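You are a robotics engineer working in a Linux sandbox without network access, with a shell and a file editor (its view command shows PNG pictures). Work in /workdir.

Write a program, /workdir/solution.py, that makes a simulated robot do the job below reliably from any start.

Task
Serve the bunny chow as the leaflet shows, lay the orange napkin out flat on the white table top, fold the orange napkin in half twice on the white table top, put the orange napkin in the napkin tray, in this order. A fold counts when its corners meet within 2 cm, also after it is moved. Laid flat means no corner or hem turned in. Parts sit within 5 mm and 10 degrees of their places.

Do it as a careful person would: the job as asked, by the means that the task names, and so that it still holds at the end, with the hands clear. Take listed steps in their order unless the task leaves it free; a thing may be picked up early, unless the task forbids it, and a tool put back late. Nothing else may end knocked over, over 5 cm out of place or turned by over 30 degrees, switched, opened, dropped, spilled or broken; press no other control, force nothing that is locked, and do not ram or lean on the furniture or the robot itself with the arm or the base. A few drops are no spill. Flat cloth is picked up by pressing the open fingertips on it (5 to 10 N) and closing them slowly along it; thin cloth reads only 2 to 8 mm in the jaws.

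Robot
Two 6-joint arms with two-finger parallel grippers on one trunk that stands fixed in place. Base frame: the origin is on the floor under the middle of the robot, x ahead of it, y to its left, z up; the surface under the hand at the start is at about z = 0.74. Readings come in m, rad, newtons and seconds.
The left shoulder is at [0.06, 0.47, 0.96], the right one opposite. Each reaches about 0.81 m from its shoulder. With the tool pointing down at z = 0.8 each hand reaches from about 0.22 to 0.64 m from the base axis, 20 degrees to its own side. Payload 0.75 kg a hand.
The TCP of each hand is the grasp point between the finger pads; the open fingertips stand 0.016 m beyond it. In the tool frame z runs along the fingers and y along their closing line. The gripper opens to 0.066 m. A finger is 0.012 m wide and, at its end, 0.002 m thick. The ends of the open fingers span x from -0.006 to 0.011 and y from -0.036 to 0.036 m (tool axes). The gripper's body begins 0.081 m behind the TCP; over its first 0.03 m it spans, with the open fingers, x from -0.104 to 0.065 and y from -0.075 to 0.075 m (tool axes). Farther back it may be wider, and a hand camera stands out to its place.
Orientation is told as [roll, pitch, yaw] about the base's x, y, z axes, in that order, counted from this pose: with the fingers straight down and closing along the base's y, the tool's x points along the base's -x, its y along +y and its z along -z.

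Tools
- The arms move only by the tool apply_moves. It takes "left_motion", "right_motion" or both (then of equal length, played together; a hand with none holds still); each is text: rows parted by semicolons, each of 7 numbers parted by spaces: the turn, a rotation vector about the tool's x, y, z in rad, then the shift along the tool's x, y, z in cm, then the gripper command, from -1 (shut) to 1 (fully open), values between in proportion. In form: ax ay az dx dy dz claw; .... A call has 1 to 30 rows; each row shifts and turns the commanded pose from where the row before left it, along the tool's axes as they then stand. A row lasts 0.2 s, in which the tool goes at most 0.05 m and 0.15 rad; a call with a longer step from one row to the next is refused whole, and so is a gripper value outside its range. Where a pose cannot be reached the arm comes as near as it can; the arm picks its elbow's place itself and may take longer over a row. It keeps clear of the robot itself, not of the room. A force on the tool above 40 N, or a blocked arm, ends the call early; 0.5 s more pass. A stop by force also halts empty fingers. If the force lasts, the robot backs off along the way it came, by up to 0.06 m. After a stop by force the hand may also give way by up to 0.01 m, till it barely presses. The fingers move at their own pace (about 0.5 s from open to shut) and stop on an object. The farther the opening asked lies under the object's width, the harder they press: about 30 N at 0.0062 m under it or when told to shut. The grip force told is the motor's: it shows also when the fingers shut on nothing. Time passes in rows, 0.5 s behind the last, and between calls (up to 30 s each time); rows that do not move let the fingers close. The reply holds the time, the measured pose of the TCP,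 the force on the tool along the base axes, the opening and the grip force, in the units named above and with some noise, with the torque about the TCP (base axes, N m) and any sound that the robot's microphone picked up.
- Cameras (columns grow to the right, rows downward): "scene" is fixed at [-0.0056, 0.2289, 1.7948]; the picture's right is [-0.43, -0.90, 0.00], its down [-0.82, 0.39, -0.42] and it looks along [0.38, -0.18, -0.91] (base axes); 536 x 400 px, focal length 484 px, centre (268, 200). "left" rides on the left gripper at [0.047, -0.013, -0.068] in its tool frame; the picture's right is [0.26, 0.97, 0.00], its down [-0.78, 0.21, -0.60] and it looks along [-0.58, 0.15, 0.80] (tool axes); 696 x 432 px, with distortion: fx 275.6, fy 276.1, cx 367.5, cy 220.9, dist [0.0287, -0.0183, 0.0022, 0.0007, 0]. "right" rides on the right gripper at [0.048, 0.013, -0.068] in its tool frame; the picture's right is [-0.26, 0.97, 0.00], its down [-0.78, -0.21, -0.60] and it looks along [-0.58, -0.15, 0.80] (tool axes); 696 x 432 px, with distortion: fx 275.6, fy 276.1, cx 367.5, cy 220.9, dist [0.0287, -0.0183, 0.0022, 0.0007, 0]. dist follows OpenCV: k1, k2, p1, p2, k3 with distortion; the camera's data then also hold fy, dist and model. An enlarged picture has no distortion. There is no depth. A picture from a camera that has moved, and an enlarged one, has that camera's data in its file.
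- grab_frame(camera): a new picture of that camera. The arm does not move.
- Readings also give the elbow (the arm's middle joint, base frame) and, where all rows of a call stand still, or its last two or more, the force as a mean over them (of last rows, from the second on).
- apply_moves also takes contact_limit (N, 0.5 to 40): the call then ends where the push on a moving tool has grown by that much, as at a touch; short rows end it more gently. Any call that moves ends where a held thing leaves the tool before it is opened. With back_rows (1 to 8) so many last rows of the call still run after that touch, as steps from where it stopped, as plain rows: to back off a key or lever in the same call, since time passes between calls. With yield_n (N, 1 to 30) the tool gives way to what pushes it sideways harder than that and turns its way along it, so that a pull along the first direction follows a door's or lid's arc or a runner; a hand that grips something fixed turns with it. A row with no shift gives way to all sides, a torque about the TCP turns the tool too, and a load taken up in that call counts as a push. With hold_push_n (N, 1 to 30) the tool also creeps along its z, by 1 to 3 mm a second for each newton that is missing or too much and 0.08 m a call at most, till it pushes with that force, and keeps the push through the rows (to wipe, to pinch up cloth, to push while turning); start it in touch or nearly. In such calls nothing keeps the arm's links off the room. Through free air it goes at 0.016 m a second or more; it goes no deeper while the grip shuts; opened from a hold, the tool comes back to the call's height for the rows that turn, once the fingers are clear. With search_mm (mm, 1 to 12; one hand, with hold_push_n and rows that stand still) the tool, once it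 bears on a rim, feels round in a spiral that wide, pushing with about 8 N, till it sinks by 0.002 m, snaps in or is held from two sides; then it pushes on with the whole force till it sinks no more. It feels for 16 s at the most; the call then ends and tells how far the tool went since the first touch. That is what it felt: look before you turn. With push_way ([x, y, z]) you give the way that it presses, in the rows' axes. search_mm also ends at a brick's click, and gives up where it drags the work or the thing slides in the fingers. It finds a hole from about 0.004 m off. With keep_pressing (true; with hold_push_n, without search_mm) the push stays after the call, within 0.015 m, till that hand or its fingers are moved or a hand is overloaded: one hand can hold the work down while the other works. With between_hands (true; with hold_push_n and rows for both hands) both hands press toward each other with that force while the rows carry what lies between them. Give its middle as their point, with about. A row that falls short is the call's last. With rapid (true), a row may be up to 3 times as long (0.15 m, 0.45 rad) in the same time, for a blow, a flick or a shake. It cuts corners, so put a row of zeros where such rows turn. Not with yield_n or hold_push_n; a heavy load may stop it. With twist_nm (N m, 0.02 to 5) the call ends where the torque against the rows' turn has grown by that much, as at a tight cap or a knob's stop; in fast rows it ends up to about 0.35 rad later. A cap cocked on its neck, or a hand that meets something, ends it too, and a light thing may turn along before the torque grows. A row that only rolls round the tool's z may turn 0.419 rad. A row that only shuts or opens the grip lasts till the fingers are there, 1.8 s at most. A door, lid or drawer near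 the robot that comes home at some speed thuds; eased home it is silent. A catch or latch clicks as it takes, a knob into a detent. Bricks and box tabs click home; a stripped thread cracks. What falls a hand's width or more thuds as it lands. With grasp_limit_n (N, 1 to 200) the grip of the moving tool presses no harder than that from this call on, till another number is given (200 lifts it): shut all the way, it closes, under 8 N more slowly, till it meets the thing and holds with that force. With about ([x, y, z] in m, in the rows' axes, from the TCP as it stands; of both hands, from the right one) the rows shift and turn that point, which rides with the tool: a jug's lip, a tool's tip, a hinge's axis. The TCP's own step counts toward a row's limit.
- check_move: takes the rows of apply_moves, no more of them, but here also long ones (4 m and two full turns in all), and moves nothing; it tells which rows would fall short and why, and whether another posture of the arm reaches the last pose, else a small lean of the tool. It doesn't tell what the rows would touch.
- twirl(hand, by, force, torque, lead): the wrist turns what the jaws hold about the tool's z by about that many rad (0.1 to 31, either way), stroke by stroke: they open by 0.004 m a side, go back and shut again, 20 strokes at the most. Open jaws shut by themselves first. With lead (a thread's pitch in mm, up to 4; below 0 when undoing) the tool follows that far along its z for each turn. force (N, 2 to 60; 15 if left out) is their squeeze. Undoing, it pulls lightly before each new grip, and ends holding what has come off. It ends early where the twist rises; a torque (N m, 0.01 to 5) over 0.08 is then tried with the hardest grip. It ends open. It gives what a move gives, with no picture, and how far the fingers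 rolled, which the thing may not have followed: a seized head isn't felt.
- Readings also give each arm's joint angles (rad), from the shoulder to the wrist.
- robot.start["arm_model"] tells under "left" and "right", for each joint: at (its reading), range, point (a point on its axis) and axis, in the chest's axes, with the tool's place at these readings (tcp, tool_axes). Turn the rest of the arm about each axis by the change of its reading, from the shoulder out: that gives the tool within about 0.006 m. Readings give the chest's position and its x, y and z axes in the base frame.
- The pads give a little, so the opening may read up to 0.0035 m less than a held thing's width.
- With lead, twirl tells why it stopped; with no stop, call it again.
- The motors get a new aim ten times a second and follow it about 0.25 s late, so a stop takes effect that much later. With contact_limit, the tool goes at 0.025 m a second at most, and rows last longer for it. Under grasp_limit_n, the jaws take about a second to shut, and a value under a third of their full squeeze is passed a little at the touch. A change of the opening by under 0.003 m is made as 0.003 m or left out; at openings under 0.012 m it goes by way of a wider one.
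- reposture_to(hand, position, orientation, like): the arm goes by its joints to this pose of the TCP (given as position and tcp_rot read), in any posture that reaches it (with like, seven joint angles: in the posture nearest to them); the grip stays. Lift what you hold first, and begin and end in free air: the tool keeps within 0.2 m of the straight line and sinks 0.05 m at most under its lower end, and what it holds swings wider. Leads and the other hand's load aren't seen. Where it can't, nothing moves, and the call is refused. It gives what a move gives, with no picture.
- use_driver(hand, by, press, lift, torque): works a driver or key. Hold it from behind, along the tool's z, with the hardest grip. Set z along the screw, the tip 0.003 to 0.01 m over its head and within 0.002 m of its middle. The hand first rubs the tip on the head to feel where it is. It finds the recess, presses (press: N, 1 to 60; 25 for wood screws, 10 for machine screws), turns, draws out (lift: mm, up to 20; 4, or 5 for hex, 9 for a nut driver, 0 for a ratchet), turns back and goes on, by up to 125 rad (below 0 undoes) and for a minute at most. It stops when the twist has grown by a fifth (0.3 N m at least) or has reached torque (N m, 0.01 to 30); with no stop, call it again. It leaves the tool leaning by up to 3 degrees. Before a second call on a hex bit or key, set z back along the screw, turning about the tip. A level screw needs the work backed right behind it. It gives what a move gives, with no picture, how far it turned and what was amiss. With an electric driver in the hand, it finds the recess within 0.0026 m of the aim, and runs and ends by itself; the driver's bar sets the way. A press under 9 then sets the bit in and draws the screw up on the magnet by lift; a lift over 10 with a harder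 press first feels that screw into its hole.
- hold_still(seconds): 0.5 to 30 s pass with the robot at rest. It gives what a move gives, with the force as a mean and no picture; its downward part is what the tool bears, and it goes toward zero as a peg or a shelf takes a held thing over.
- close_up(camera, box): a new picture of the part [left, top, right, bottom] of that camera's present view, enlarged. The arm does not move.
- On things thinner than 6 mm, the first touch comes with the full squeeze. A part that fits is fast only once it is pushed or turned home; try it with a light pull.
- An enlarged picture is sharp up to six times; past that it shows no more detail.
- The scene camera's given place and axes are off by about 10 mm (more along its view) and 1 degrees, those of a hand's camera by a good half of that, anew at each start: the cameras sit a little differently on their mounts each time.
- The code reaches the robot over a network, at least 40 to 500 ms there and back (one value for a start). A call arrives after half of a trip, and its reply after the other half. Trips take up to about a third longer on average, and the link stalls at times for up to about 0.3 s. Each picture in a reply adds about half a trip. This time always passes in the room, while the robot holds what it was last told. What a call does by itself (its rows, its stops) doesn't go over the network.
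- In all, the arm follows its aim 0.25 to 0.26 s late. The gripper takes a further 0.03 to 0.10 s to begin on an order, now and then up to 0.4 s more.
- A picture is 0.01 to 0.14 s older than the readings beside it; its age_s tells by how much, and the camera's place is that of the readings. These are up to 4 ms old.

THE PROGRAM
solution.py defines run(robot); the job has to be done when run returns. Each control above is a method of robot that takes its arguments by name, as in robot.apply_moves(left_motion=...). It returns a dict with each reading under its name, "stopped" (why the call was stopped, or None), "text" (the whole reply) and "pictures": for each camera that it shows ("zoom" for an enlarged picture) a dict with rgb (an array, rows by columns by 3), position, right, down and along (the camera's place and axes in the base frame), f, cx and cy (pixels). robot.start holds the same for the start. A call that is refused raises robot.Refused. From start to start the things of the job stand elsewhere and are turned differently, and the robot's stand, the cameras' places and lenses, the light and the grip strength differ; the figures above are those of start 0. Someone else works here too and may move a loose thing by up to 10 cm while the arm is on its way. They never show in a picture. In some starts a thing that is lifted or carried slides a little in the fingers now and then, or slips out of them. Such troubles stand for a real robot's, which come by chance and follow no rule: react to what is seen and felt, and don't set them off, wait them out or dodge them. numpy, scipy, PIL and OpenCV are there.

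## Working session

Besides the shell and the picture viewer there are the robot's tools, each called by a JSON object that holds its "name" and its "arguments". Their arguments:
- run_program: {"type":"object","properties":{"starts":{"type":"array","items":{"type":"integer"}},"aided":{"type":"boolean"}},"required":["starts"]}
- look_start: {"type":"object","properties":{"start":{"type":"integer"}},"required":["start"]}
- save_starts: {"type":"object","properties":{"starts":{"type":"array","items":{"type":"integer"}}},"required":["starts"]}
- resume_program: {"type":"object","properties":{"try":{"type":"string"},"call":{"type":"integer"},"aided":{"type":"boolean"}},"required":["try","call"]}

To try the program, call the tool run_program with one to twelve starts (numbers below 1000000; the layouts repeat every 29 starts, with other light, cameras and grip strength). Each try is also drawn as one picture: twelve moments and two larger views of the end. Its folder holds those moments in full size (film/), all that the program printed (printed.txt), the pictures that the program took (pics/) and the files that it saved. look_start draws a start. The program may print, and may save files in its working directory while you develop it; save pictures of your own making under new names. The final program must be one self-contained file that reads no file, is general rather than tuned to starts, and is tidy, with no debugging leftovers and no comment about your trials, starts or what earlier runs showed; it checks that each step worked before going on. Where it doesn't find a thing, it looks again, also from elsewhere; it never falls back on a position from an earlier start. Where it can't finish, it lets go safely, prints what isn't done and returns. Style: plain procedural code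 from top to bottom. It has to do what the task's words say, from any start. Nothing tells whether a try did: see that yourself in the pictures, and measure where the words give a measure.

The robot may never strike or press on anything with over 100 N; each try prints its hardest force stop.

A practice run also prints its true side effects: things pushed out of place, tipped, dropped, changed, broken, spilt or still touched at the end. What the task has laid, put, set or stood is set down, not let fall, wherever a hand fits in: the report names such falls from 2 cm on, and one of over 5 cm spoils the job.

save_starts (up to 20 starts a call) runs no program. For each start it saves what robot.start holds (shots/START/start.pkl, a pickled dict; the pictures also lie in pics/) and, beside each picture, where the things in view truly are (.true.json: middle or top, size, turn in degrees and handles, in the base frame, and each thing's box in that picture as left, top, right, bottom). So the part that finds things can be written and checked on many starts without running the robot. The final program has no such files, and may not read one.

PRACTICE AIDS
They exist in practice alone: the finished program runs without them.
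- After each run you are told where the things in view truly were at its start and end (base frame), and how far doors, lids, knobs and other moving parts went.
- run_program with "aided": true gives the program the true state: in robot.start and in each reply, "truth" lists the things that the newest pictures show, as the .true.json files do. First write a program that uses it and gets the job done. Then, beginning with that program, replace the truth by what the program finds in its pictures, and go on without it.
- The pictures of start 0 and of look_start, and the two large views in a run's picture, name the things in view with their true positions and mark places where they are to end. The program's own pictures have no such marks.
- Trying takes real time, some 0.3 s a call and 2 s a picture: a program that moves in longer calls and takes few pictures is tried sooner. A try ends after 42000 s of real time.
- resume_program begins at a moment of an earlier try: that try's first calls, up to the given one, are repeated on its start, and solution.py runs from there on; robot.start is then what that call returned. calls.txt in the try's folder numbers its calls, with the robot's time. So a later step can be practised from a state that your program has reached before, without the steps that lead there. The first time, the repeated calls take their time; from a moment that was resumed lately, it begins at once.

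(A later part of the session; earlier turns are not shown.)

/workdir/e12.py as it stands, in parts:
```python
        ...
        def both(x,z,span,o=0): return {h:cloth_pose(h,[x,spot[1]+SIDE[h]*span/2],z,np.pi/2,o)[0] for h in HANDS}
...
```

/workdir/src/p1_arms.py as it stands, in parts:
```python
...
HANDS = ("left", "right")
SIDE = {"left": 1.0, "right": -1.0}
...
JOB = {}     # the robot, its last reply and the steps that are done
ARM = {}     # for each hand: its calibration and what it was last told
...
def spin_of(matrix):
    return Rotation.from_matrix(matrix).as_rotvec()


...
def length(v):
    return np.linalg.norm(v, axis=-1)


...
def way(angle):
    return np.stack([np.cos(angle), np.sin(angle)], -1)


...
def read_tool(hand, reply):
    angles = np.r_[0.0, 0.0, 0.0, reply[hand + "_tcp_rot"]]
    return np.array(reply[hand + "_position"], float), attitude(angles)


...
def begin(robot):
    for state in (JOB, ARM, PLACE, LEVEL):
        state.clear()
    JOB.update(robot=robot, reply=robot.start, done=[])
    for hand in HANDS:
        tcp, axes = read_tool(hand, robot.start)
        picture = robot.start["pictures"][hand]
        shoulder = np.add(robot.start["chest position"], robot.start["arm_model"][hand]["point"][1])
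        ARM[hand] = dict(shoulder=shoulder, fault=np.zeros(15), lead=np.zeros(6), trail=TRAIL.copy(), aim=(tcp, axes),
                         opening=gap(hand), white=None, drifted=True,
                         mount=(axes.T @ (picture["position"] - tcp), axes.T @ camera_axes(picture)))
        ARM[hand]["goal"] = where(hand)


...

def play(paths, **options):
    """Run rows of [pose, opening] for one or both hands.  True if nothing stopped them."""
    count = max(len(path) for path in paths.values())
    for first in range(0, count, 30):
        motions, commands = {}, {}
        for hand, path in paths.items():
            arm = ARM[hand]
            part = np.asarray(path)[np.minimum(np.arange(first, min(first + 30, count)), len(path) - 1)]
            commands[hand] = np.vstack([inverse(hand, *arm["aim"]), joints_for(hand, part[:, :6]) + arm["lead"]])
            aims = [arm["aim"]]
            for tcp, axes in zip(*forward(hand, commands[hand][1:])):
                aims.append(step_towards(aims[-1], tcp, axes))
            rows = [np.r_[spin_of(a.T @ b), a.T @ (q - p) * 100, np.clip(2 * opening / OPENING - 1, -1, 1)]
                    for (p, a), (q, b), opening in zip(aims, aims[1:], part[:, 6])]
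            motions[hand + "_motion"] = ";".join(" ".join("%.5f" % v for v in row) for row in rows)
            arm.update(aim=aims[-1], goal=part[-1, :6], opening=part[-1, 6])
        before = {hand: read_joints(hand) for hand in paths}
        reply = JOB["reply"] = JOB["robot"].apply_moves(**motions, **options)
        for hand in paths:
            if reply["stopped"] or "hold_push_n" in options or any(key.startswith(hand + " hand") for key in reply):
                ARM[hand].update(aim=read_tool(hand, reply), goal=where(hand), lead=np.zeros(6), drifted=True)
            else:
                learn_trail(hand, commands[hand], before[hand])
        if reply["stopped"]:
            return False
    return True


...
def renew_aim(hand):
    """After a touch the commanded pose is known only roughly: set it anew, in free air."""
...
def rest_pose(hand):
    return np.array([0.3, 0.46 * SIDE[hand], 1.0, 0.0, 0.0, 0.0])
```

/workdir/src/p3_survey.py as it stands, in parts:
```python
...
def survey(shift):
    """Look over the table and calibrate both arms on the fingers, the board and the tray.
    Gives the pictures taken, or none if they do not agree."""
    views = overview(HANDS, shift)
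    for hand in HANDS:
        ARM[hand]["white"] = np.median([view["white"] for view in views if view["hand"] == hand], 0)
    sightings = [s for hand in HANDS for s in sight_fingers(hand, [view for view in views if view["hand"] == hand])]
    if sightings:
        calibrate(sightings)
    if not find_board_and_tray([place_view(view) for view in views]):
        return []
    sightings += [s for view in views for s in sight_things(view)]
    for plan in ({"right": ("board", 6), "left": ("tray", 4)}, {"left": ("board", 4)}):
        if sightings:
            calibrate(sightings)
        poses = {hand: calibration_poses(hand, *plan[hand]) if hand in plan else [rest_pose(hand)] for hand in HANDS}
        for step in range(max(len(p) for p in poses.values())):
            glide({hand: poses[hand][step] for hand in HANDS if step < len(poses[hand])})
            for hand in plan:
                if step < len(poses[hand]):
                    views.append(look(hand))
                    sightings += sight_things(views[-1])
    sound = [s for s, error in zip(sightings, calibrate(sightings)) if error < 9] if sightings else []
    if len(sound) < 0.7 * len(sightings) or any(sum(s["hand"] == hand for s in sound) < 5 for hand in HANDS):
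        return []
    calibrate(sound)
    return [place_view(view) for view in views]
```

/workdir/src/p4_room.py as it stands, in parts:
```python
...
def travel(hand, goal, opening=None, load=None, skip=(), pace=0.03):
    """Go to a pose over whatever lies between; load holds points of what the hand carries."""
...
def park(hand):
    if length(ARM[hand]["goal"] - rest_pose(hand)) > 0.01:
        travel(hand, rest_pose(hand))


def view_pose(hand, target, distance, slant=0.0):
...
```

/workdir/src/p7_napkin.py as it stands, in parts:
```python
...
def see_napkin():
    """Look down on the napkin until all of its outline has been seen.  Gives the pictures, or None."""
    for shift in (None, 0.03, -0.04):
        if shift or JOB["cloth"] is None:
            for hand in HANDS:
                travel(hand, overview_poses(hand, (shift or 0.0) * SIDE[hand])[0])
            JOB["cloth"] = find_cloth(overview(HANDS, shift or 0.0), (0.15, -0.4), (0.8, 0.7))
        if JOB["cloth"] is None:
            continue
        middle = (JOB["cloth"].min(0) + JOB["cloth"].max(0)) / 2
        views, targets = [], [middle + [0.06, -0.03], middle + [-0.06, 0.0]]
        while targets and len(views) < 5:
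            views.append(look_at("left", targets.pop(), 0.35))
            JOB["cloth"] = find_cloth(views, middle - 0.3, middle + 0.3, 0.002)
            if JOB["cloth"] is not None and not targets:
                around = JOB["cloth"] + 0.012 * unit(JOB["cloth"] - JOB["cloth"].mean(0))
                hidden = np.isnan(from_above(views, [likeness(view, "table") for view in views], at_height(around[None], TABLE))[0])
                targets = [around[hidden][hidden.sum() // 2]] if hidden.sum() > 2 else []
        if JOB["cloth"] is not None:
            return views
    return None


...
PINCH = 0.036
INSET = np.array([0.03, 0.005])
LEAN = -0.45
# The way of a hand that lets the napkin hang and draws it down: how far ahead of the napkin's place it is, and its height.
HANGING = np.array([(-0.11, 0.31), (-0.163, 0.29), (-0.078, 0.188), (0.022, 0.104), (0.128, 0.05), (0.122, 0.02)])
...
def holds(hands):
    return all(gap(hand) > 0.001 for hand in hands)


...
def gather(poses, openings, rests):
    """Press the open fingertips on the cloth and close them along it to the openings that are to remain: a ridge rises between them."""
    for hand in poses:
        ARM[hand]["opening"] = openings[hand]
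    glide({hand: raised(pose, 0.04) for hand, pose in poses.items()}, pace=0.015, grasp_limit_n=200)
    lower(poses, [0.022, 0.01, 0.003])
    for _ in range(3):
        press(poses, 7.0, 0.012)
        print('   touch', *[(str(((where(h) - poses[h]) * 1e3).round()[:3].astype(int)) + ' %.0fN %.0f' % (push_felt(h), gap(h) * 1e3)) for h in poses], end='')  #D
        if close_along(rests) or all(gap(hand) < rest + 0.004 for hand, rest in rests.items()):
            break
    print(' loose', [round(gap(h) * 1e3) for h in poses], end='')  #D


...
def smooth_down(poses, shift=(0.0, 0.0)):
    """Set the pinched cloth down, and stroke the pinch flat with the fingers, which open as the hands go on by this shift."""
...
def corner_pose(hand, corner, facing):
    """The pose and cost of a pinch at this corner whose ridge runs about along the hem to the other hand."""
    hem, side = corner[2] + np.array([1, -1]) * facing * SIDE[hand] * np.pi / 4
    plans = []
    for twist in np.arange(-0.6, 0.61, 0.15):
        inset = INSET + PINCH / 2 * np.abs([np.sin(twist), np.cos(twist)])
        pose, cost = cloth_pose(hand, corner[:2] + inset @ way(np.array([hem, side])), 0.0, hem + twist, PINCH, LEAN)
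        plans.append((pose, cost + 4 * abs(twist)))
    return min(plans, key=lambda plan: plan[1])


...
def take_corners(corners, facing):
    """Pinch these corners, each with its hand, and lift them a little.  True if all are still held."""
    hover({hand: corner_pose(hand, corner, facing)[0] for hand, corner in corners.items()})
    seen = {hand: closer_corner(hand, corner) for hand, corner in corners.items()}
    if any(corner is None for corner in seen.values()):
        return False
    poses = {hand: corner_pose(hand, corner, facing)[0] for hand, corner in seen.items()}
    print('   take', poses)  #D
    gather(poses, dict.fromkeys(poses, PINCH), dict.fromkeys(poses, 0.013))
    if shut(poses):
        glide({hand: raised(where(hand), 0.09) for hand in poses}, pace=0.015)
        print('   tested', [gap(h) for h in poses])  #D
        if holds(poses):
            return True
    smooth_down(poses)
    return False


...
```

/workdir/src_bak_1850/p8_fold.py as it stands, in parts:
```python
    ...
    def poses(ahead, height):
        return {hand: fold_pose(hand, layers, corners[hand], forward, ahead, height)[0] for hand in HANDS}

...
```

View /workdir/v/a.png

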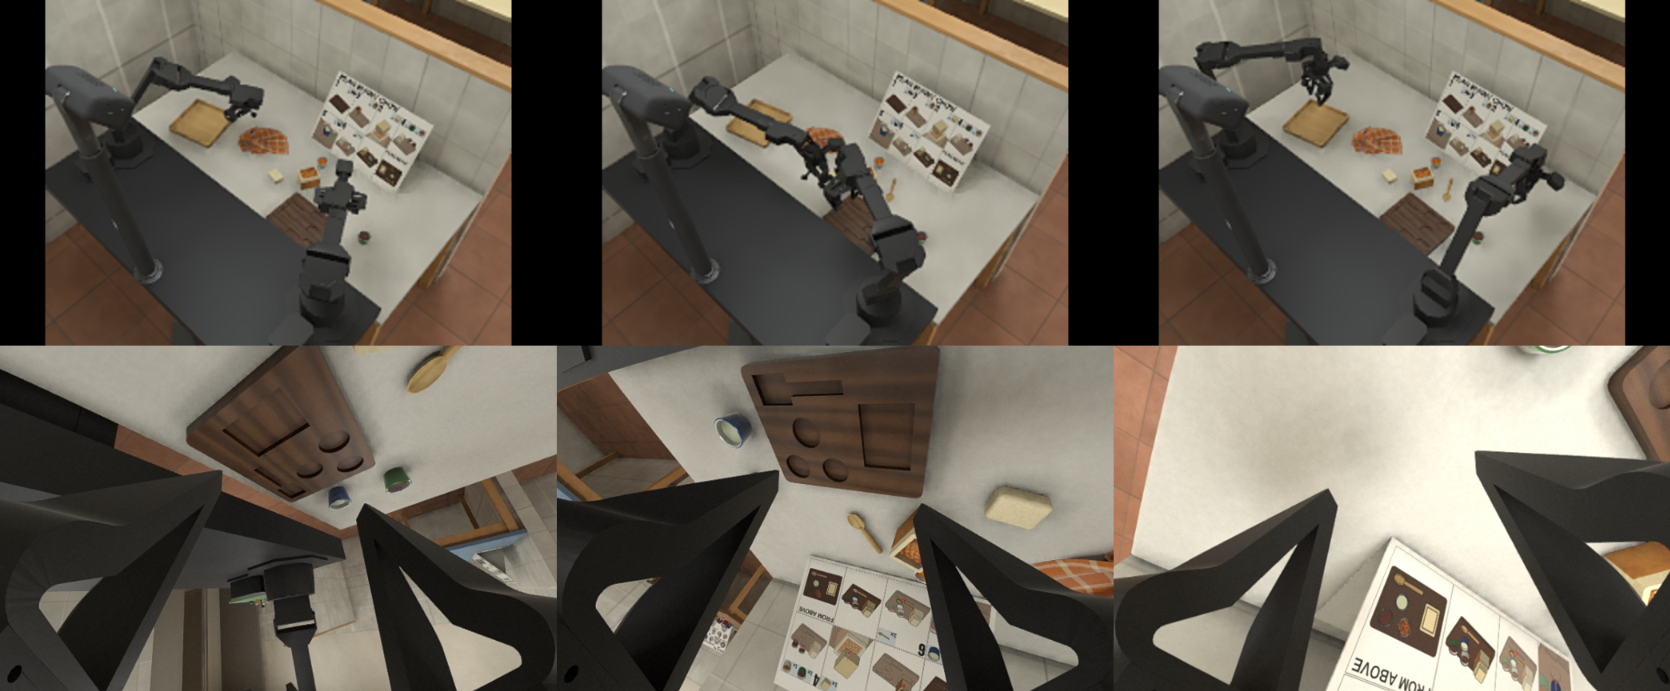

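```bash
cd /workdir && grep -h "stop:" runs/19[012]_start*/dev.txt | sed 's/\[[0-9]*\]//; s/[0-9.]\+/N/g' | cut -c1-110 | sort | uniq -c | sort -rn | head -8; for f in $(grep -l astride runs/{182,189,190,192}_start*/dev.txt); do echo "$f $(grep -E '^F2|^BESIDE|^TRAY' $f | tail -3 | awk '{printf "%s %s ",$1,$3}') | $(sed -n '/astride/,$p' $f | grep -E 'astride|gripped|hang|low|off' | awk '{printf "%s %s ",$1,$NF}')"; done | sed 's/runs.//; s/.dev.txt//'; sed -n '/astride/,$p' runs/192_start119/dev.txt | head -7 | cut -c1-150
```

```text
     11     stop:  [('left ', "row N: the arm would meet the robot's body; short by N m and N rad)")]
     10     stop:  [('right', "row N: the arm would meet the robot's body; short by N m and N rad)")]
      8     stop: row N (right hand): the held thing left the tool; the comma []
      8     stop: row N (left hand): the force on the tool passed its limit a []
      8     stop:  [('right', "row N: the arm would meet the robot's body; short by N m and N ra")]
      5     stop:  [('left ', "row N: the arm would meet the robot's body; short by N m and N ra")]
      4     stop: row N (left hand): the force on the tool passed its limit a [('left ', "row N: the arm would meet th
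      3     stop: row N (right hand): the force on the tool passed its limit  []
182_start77 F2 15 BESIDE 16 TRAY 12  | astride 16 gripped 17 hang 17 low 13 off 12 
182_start78 F2 34 BESIDE 33 TRAY 27  | astride 33 gripped 32 hang 29 low 27 off 27 
182_start79 F2 23 BESIDE 21 TRAY 21  | astride 21 gripped 22 hang 22 low 21 off 21 
182_start80 F2 12 BESIDE 13 TRAY 8  | astride 13 gripped 12 hang 11 low 8 off 8 
182_start81 F2 27 BESIDE 26 TRAY 16  | astride 26 gripped 25 hang 26 low 16 off 16 
182_start82 F2 23 BESIDE 24 TRAY 15  | astride 24 gripped 19 hang 19 low 15 off 15 
182_start83 F2 22 BESIDE 21 TRAY 14  | astride 21 gripped 20 hang 19 low 14 off 14 
182_start84 BESIDE 49 TRAY 50 TRAY 49  | astride 49 gripped 49 hang 49 low 50 off 50 
182_start85 F2 23 BESIDE 22 TRAY 21  | astride 22 gripped 24 hang 23 low 21 off 21 
182_start87 F2 16 BESIDE 16 TRAY 10  | astride 16 gripped 13 hang 14 low 10 off 10 
182_start88 BESIDE 51 TRAY 51 TRAY 49  | astride 51 gripped 52 hang 52 low 51 off 51 
190_start100 F2 17 BESIDE 18 TRAY 14  | astride 18 gripped 18 hang 18 low 14 off 14 
190_start110 F2 17 BESIDE 15 TRAY 9  | astride 15 gripped 15 hang 14 low 9 off 9 
190_start115 BESIDE 34 TRAY 27 TRAY 29  | astride 34 astride 34 gripped 34 hang 32 low 27 off 27 
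190_start90 F2 9 BESIDE 7 TRAY 6  | astride 7 gripped 8 hang 7 low 6 off 6 
190_start91 F2 15 BESIDE 15 TRAY 12  | astride 15 gripped 16 hang 14 low 12 off 12 
190_start93 F2 13 BESIDE 12 TRAY 7  | astride 12 gripped 11 hang 11 low 7 off 7 
190_start94 F2 19 BESIDE 17 TRAY 9  | astride 17 gripped 15 hang 16 low 9 off 9 
190_start95 F2 13 BESIDE 12 TRAY 7  | astride 12 gripped 10 hang 10 low 7 off 7 
190_start96 BESIDE 82 TRAY 71 TRAY 71  | astride 82 gripped 80 hang 78 low 72 off 71 
192_start118 F2 39 BESIDE 33 TRAY 31  | astride 33 gripped 33 hang 34 low 31 off 31 
192_start119 F2 46 BESIDE 45 TRAY 8  | astride 45 gripped 40 hang 39 low 9 off 8 
   astride 1>2: -2,3,-2 0>2: -9,-3,-3 3>2: -32,-31,-4 | z 4 top 24 max 45
 gap [(0.0032, 29)] 0 [8]
   gripped 1>2: 1,5,-3 0>2: -2,3,-4 3>2: -25,-25,-5 | z 5 top 20 max 40
   hang 1>2: 1,5,-2 0>2: -2,3,-3 3>2: -23,-26,-4 | z 4 top 64 max 39
   low [23] [0.0016] 1>2: 1,5,-2 0>2: -2,4,-3 3>2: -6,-1,-4 | z 10 top 30 max 9
   off 1>2: 1,4,-2 0>2: -2,4,-3 3>2: -5,-1,-4 | z 10 top 21 max 8
TRAY max 8 rel 2,-6,1 1,-8,2 -2,-5,4 c3 [384. 348.   6.] open 0.27 top 21
```

```bash
cd /workdir && python3 - <<'E'
s=open('src/p1_arms.py').read()
old=s[s.index('        for hand in paths:\n            if reply["stopped"] or "hold_push_n"'):s.index('                ARM[hand].update(aim=read_tool')]
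s=s.replace(old,'''        # Where one hand falls short, the call ends for both.
        cut = reply["stopped"] or any(key.startswith(("left hand", "right hand")) for key in reply)
        for hand in paths:
            if cut or is_off_aim(hand):
''')
s=s.replace('''def play(paths''','''def is_off_aim(hand):
    """True if the hand is farther from its commanded pose than soft joints can account for."""
    (tcp, axes), aim = read_tool(hand, JOB["reply"]), ARM[hand]["aim"]
    return length(tcp - aim[0]) > 0.08 or length(spin_of(aim[1].T @ axes)) > 0.3


def play(paths''')
open('src/p1_arms.py','w').write(s)
s=open('src/p3_survey.py').read()
s=s.replace('''            for hand in plan:
                if step < len(poses[hand]):''','''            for hand in HANDS:
                renew_aim(hand)
                if hand in plan and step < len(poses[hand]):''')
open('src/p3_survey.py','w').write(s)
s=open('src/p4_room.py').read()
s=s.replace('''        travel(hand, rest_pose(hand))
''','''        travel(hand, rest_pose(hand))
        renew_aim(hand)
''')
open('src/p4_room.py','w').write(s)
s=open('src/p7_napkin.py').read()
s=s.replace('''whose ridge runs about along the hem to the other hand."""''','''whose ridge runs about along the hem to the other hand.
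    After a pinch that has missed, the next is set farther in and turned another way."""''')
s=s.replace('''    plans = []
    for twist in np.arange(-0.6, 0.61, 0.15):
        inset = INSET + PINCH''','''    (deeper, rather), plans = RETRIES[ARM[hand]["misses"] % len(RETRIES)], []
    for twist in np.arange(-0.6, 0.61, 0.15):
        inset = INSET + deeper + PINCH''').replace("plans.append((pose, cost + 4 * abs(twist)))","plans.append((pose, cost + 4 * abs(twist - rather * facing * SIDE[hand])))")
s=s.replace('''LEAN = -0.45
''','''RETRIES = ((0.0, 0.0), (0.003, 0.3), (0.003, -0.3), (0.007, 0.0))
LEAN = -0.45
''')
s=s.replace('''        if holds(poses):
            return True
    smooth_down(poses)
    return False
''','''    for hand in poses:
        ARM[hand]["misses"] = 0 if holds([hand]) else ARM[hand]["misses"] + 1
    if holds(poses):
        return True
    smooth_down(poses)
    return False
''')
open('src/p7_napkin.py','w').write(s)
s=open('src/p1_arms.py').read().replace("white=None, drifted=True,","white=None, drifted=True, misses=0,");open('src/p1_arms.py','w').write(s)
E
grep -n "hold_push_n" src/*.py; grep -n -A22 "^def take_corners" src/p7_napkin.py | tail -14; grep -c renew_aim src/p3_survey.py
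grep -h "CHECK 4" runs/{189,190,192}_start*/dev.txt | sort -k4 -n | cut -c9-80 | head -32
grep -h "CHECK 2" runs/{189,190}_start*/dev.txt | sort -k4 -n | cut -c9-80 | awk 'NR%3==0 || $2>11'
for s in 97 123; do grep -E "^LAY|pair|touch" runs/192_start$s/dev.txt | cut -c1-125; done
```

```text
336-    if shut(poses):
337-        glide({hand: raised(where(hand), 0.09) for hand in poses}, pace=0.015)
338-        print('   tested', [gap(h) for h in poses])  #D
339-    for hand in poses:
340-        ARM[hand]["misses"] = 0 if holds([hand]) else ARM[hand]["misses"] + 1
341-    if holds(poses):
342-        return True
343-    smooth_down(poses)
344-    return False
345-
346-
347-def lay_flat():
348-    """Spread the napkin on its place.  Gives the pictures in which it is seen to lie flat there, or None."""
349-    pulls, lifts, facing = 0, 0, 1
1
true 9 top 14 excess [-3.  1.] unfilled 0.035 hump 10
true 13 top 15 excess [-0.  0.] unfilled 0.038 hump 10
true 13 top 15 excess [-1.  1.] unfilled 0.032 hump 9
true 15 top 16 excess [2. 4.] unfilled 0.046 hump 11
true 16 top 17 excess [5. 8.] unfilled 0.081 hump 19
true 17 top 15 excess [1. 5.] unfilled 0.047 hump 11
true 17 top 16 excess [ 4. 10.] unfilled 0.075 hump 5
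true 18 top 15 excess [3. 5.] unfilled 0.060 hump 11
true 19 top 18 excess [1. 3.] unfilled 0.049 hump 10
true 20 top 20 excess [1. 5.] unfilled 0.057 hump 15
true 24 top 19 excess [2. 7.] unfilled 0.054 hump 14
true 25 top 23 excess [1. 5.] unfilled 0.070 hump 17
true 26 top 22 excess [2. 9.] unfilled 0.061 hump 11
true 29 top 16 excess [3. 5.] unfilled 0.055 hump 11
true 30 top 27 excess [4. 7.] unfilled 0.098 hump 18
true 32 top 25 excess [11. 13.] unfilled 0.092 hump 14
true 37 top 18 excess [ 7. 16.] unfilled 0.113 hump 10
true 39 top 19 excess [ 3. 13.] unfilled 0.077 hump 20
true 46 top 25 excess [ 8. 10.] unfilled 0.087 hump 17
true 72 top 26 excess [23. 26.] unfilled 0.188 hump 15
true 83 top 30 excess [ 6. 21.] unfilled 0.137 hump 18
true 86 top 26 excess [33. 33.] unfilled 0.222 hump 7
true 91 top 28 excess [2. 9.] unfilled 0.077 hump 18
true 107 top 20 excess [27. 29.] unfilled 0.223 hump 12
true 109 top 27 excess [38. 49.] unfilled 0.274 hump 9
true 172 top 33 excess [19. 55.] unfilled 0.276 hump 18
true 180 top 34 excess [31. 55.] unfilled 0.292 hump 18
true 254 top 29 excess [  9. 115.] unfilled 0.238 hump 22
true 4 top 12 excess [-0.  3.] unfilled 0.043 hump 5
true 5 top 7 excess [-1.  4.] unfilled 0.038 hump 3
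true 7 top 11 excess [-1.  4.] unfilled 0.036 hump 6
true 8 top 12 excess [-4.  4.] unfilled 0.046 hump 6
true 9 top 7 excess [-1.  3.] unfilled 0.043 hump 3
true 19 top 12 excess [-0.  3.] unfilled 0.041 hump 7
true 19 top 15 excess [-3.  4.] unfilled 0.063 hump 9
true 21 top 16 excess [-1.  3.] unfilled 0.049 hump 8
true 21 top 16 excess [-1.  3.] unfilled 0.052 hump 12
true 22 top 14 excess [3. 3.] unfilled 0.046 hump 5
LAY share 0.285 slack 223 [0.37 0.   0.83 0.  ] 455,267,1 415,215,15 449,127,1 553,300,0 open 0.3 top 51 d01,12,23,30,02,13 [
   pair 1 {'left': array([0.584, 0.296, 3.44 , 0.386]), 'right': array([0.45 , 0.126, 1.04 , 0.864])}
LAY share 0.359 slack 216 [0.3  0.   0.86 0.  ] 454,263,1 410,206,12 458,60,1 576,283,1 open 0.38 top 50 d01,12,23,30,02,13 [
   pair 1 {'left': array([ 0.566,  0.298, -2.14 ,  0.102]), 'right': array([0.459, 0.059, 1.2  , 0.901])}
   touch [1 0 4] 7N 36 [2 2 6] 6N 36 loose [12, 11] gap [(0.0019, 5), (0.0019, 4)] 0 [4, 6]
LAY share 0.906 slack 30 [0.34 0.52 0.97 0.44] 334,176,1 283,-63,1 561,-113,12 587,155,1 open 0.93 top 20 d01,12,23,30,02,13 
LAY share 0.926 slack 26 [0.41 0.55 0.92 0.5 ] 333,194,1 279,-69,2 563,-106,12 600,165,1 open 0.95 top 14 d01,12,23,30,02,13 
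LAY share 0.946 slack 27 [0.38 0.5  0.92 0.77] 327,211,1 279,-65,3 569,-116,4 599,161,1 open 0.98 top 12 d01,12,23,30,02,13 [
LAY share 0.948 slack 25 [0.44 0.79 0.89 0.76] 329,216,1 280,-70,2 569,-111,6 601,165,1 open 0.97 top 9 d01,12,23,30,02,13 [2
LAY share 0.950 slack 24 [0.43 0.86 0.93 0.72] 330,215,1 281,-71,2 571,-112,6 602,164,1 open 0.98 top 9 d01,12,23,30,02,13 [2
LAY share 0.956 slack 22 [0.4  0.85 0.91 0.74] 329,220,1 281,-69,3 571,-115,5 602,162,1 open 0.98 top 9 d01,12,23,30,02,13 [2
   pair -1 {'left': array([0.331, 0.221, 5.28 , 0.854]), 'right': array([ 0.281, -0.069,  0.64 ,  0.908])}
   touch [ 3 -1  5] 8N 36 [1 2 4] 7N 36 loose [13, 12] gap [(0.0035, 4), (0.0022, 4)] 0 [4, 4]
LAY share 0.319 slack 232 [0.79 0.   0.82 0.  ] 371,318,1 307,247,0 361,182,1 507,354,1 open 0.33 top 61 d01,12,23,30,02,13 [
   pair 1 {'left': array([0.504, 0.376, 3.92 , 0.792]), 'right': array([0.356, 0.186, 0.96 , 0.816])}
LAY share 0.450 slack 175 [0.5 0.  0.  0. ] 369,316,1 304,255,1 446,96,4 520,341,0 open 0.47 top 52 d01,12,23,30,02,13 [89, 2
   pair 1 {'left': array([0.528, 0.353, 3.68 , 0.504]), 'right': array([0.44 , 0.099, 1.36 , 0.91 ])}
LAY share 0.679 slack 115 [0.   0.   0.   0.79] 369,316,1 311,220,38 478,21,3 563,285,1 open 0.7 top 42 d01,12,23,30,02,13 [1
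   pair -1 {'left': array([0.3  , 0.149, 6.811, 0.   ]), 'right': array([0.474, 0.024, 1.76 , 0.79 ])}
```

```bash
cd /workdir && ls && ls src && wc -l src/*.py && cat build.sh && cat src/p9_run.py
```

```text
D0.pkl
D15.pkl
D17.pkl
D8.pkl
__pycache__
bak1
build.sh
cal.py
cams4.pkl
costs.py
dev_hooks.py
dv.py
e1.py
e10.py
e11.py
e12.py
e13.py
e14.py
e15.py
e16.py
e17.py
e18.py
e19.py
e2.py
e20.py
e21.py
e22.py
e23.py
e24.py
e25.py
e26.py
e27.py
e28.py
e29.py
e3.py
e30.py
e31.py
e32.py
e33.py
e34.py
e35.py
e36.py
e37.py
e38.py
e39.py
e4.py
e40.py
e41.py
e42.py
e43.py
e44.py
e45.py
e46.py
e47.py
e48.py
e49.py
e5.py
e50.py
e51.py
e52.py
e53.py
e54.py
e55.py
e56.py
e57.py
e58.py
e59.py
e6.py
e60.py
e61.py
e62.py
e63.py
e64.py
e65.py
e66.py
e67.py
e68.py
e69.py
e7.py
e70.py
e71.py
e72.py
e73.py
e74.py
e75.py
e76.py
e77.py
e8.py
e9.py
ex.py
ex_cloth.py
lay.py
lib.py
lv.py
m.sh
mg.py
mont.py
mt.py
off.py
pics
runs
shots
show.sh
sm.py
solution.py
src
src_bak_0100
src_bak_0300
src_bak_0310
src_bak_0600
src_bak_1100
src_bak_1850
src_bak_2140
src_bak_2230
src_bak_2320
src_old_1206
start0
stops.py
stripes.py
t1.py
t10.py
t11.py
t12.py
t13.py
t14.py
t15.py
t16.py
t17.py
t18.py
t19.py
t2.py
t20.py
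t21.py
t22.py
t23.py
t24.py
t25.py
t26.py
t27.py
t28.py
t3.py
t30.py
t31.py
t32.py
t33.py
t34.py
t4.py
t40.py
t41.py
t42.py
t43.py
t44.py
t45.py
t46.py
t47.py
t48.py
t49.py
t4b.py
t5.py
t56.py
t57.py
t58.py
t59.py
t6.py
t60.py
t61.py
t62.py
t63.py
t64.py
t65.py
t66.py
t67.py
t68.py
t69.py
t7.py
t70.py
t71.py
t72.py
t73.py
t74.py
t75.py
t76.py
t8.py
t9.py
undef.py
v
xl.py
zip.py
p1_arms.py
p2_sight.py
p3_survey.py
p4_room.py
p5_serve.py
p6_board.py
p7_napkin.py
p8_fold.py
p9_run.py
   302 src/p1_arms.py
   449 src/p2_sight.py
   166 src/p3_survey.py
   127 src/p4_room.py
   543 src/p5_serve.py
    73 src/p6_board.py
   374 src/p7_napkin.py
   332 src/p8_fold.py
   104 src/p9_run.py
  2470 total
#!/bin/bash
# build.sh [experiment files]: concatenates the sources into solution.py; with none, the final program
cd /workdir
if [ -n "$1" ]; then cat src/p*.py dev_hooks.py "$@" > solution.py; else cat src/p*.py | grep -v '#D$' > solution.py; fi
cat src/p*.py | grep -v '#D$' > lib.py; python3 -m py_compile solution.py lib.py


# ---------------------------------------------------------------- the job

# An untidy fold is opened and made anew: how untidy it may be, time after time.
TOLERANCES = (1.0, 1.0, 1.0, 1.0, 1.05, 1.1, 1.25, 3.0)
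NAPKIN_STEPS = ("napkin laid flat", "first fold", "second fold", "napkin in the tray")


def serve_all():
    """Look over the table and put the parts on the board in the leaflet's order.  True if all sit there."""
    views = survey(0.0) or survey(0.03) or survey(-0.04)
    if not views:
        return False
    find_things(views[:6])
    JOB["home"] = PLACE["board"].copy()
    if not all(name in PLACE or look_for(name) for name in SEATS):
        return False
    draw_out_board()
    for name in SEATS:
        JOB['tag'] = name  #D
        if not serve(name):
            return False
        JOB["done"].append(name)
    checkpoint('served')  #D
    return True


def fold_once(tolerance):
    """Spread the napkin and fold it in half.  True once it is seen to lie so."""
    for attempt in range(5):
        views = lay_flat()
        if views is None:
            return False
        JOB["done"].append("napkin laid flat")
        JOB["offsets"] = stripe_offsets(views)
        checkpoint('flat')  #D
        if fold(views, 1, attempt < 2):
            return untidiness(2) < tolerance
    return False


def fold_again(tolerance):
    """Turn the once folded napkin a quarter round, its crease to the left, and fold it in half.  True once it is seen to lie so."""
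    shift_napkin(0.0, -np.pi / 2)
    for attempt in range(6):
        views = smooth_strip()
        if views is None:
            return False
        checkpoint('turned')  #D
        if fold(views, 2, attempt < 3):
            return untidiness(4) < tolerance
    return False


def fold_twice(tolerance):
    JOB["done"] = list(SEATS)
    if not fold_once(tolerance):
        return False
    JOB["done"].append("first fold")
    return fold_again(tolerance)


def do_napkin():
    JOB["spot"] = napkin_spot()
    print('NAPKIN spot', JOB['spot'], JOB['edge'], PLACE.get('leaflet'), PLACE['tray'])  #D
    make_room()
    checkpoint('room')  #D
    if any(map(fold_twice, TOLERANCES)):
        JOB["done"].append("second fold")
        checkpoint('f2')  #D
        if put_in_tray():
            JOB["done"].append("napkin in the tray")
        checkpoint('tray')  #D
    if slide_board(JOB["home"]):
        JOB["done"].append("board back in its place")


def clear_hands():
    """Set down whatever a hand still holds, and take both hands out of the way."""
    for hand in HANDS:
        if ARM[hand]["opening"] == 0 and holds([hand]):
            pose = where(hand)
            glide({hand: raised(pose, TABLE + 0.005 - pose[2])}, pace=0.01, contact_limit=12)
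            let_go(hand, gap(hand) + 0.012)
    for hand in HANDS:
        park(hand)


def run(robot):
    begin(robot)
    JOB["dice"] = np.random.default_rng(0)
    try:
        for hand in HANDS:
            renew_aim(hand)
        if serve_all():
            do_napkin()
    except (robot.Refused, ValueError) as trouble:
        import traceback; say(traceback.format_exc())  #D
        print("Stopped:", trouble)
    clear_hands()
    missing = [step for step in (*SEATS, *NAPKIN_STEPS, "board back in its place") if step not in JOB["done"]]
    if missing:
        print("Not done:", ", ".join(missing))
```

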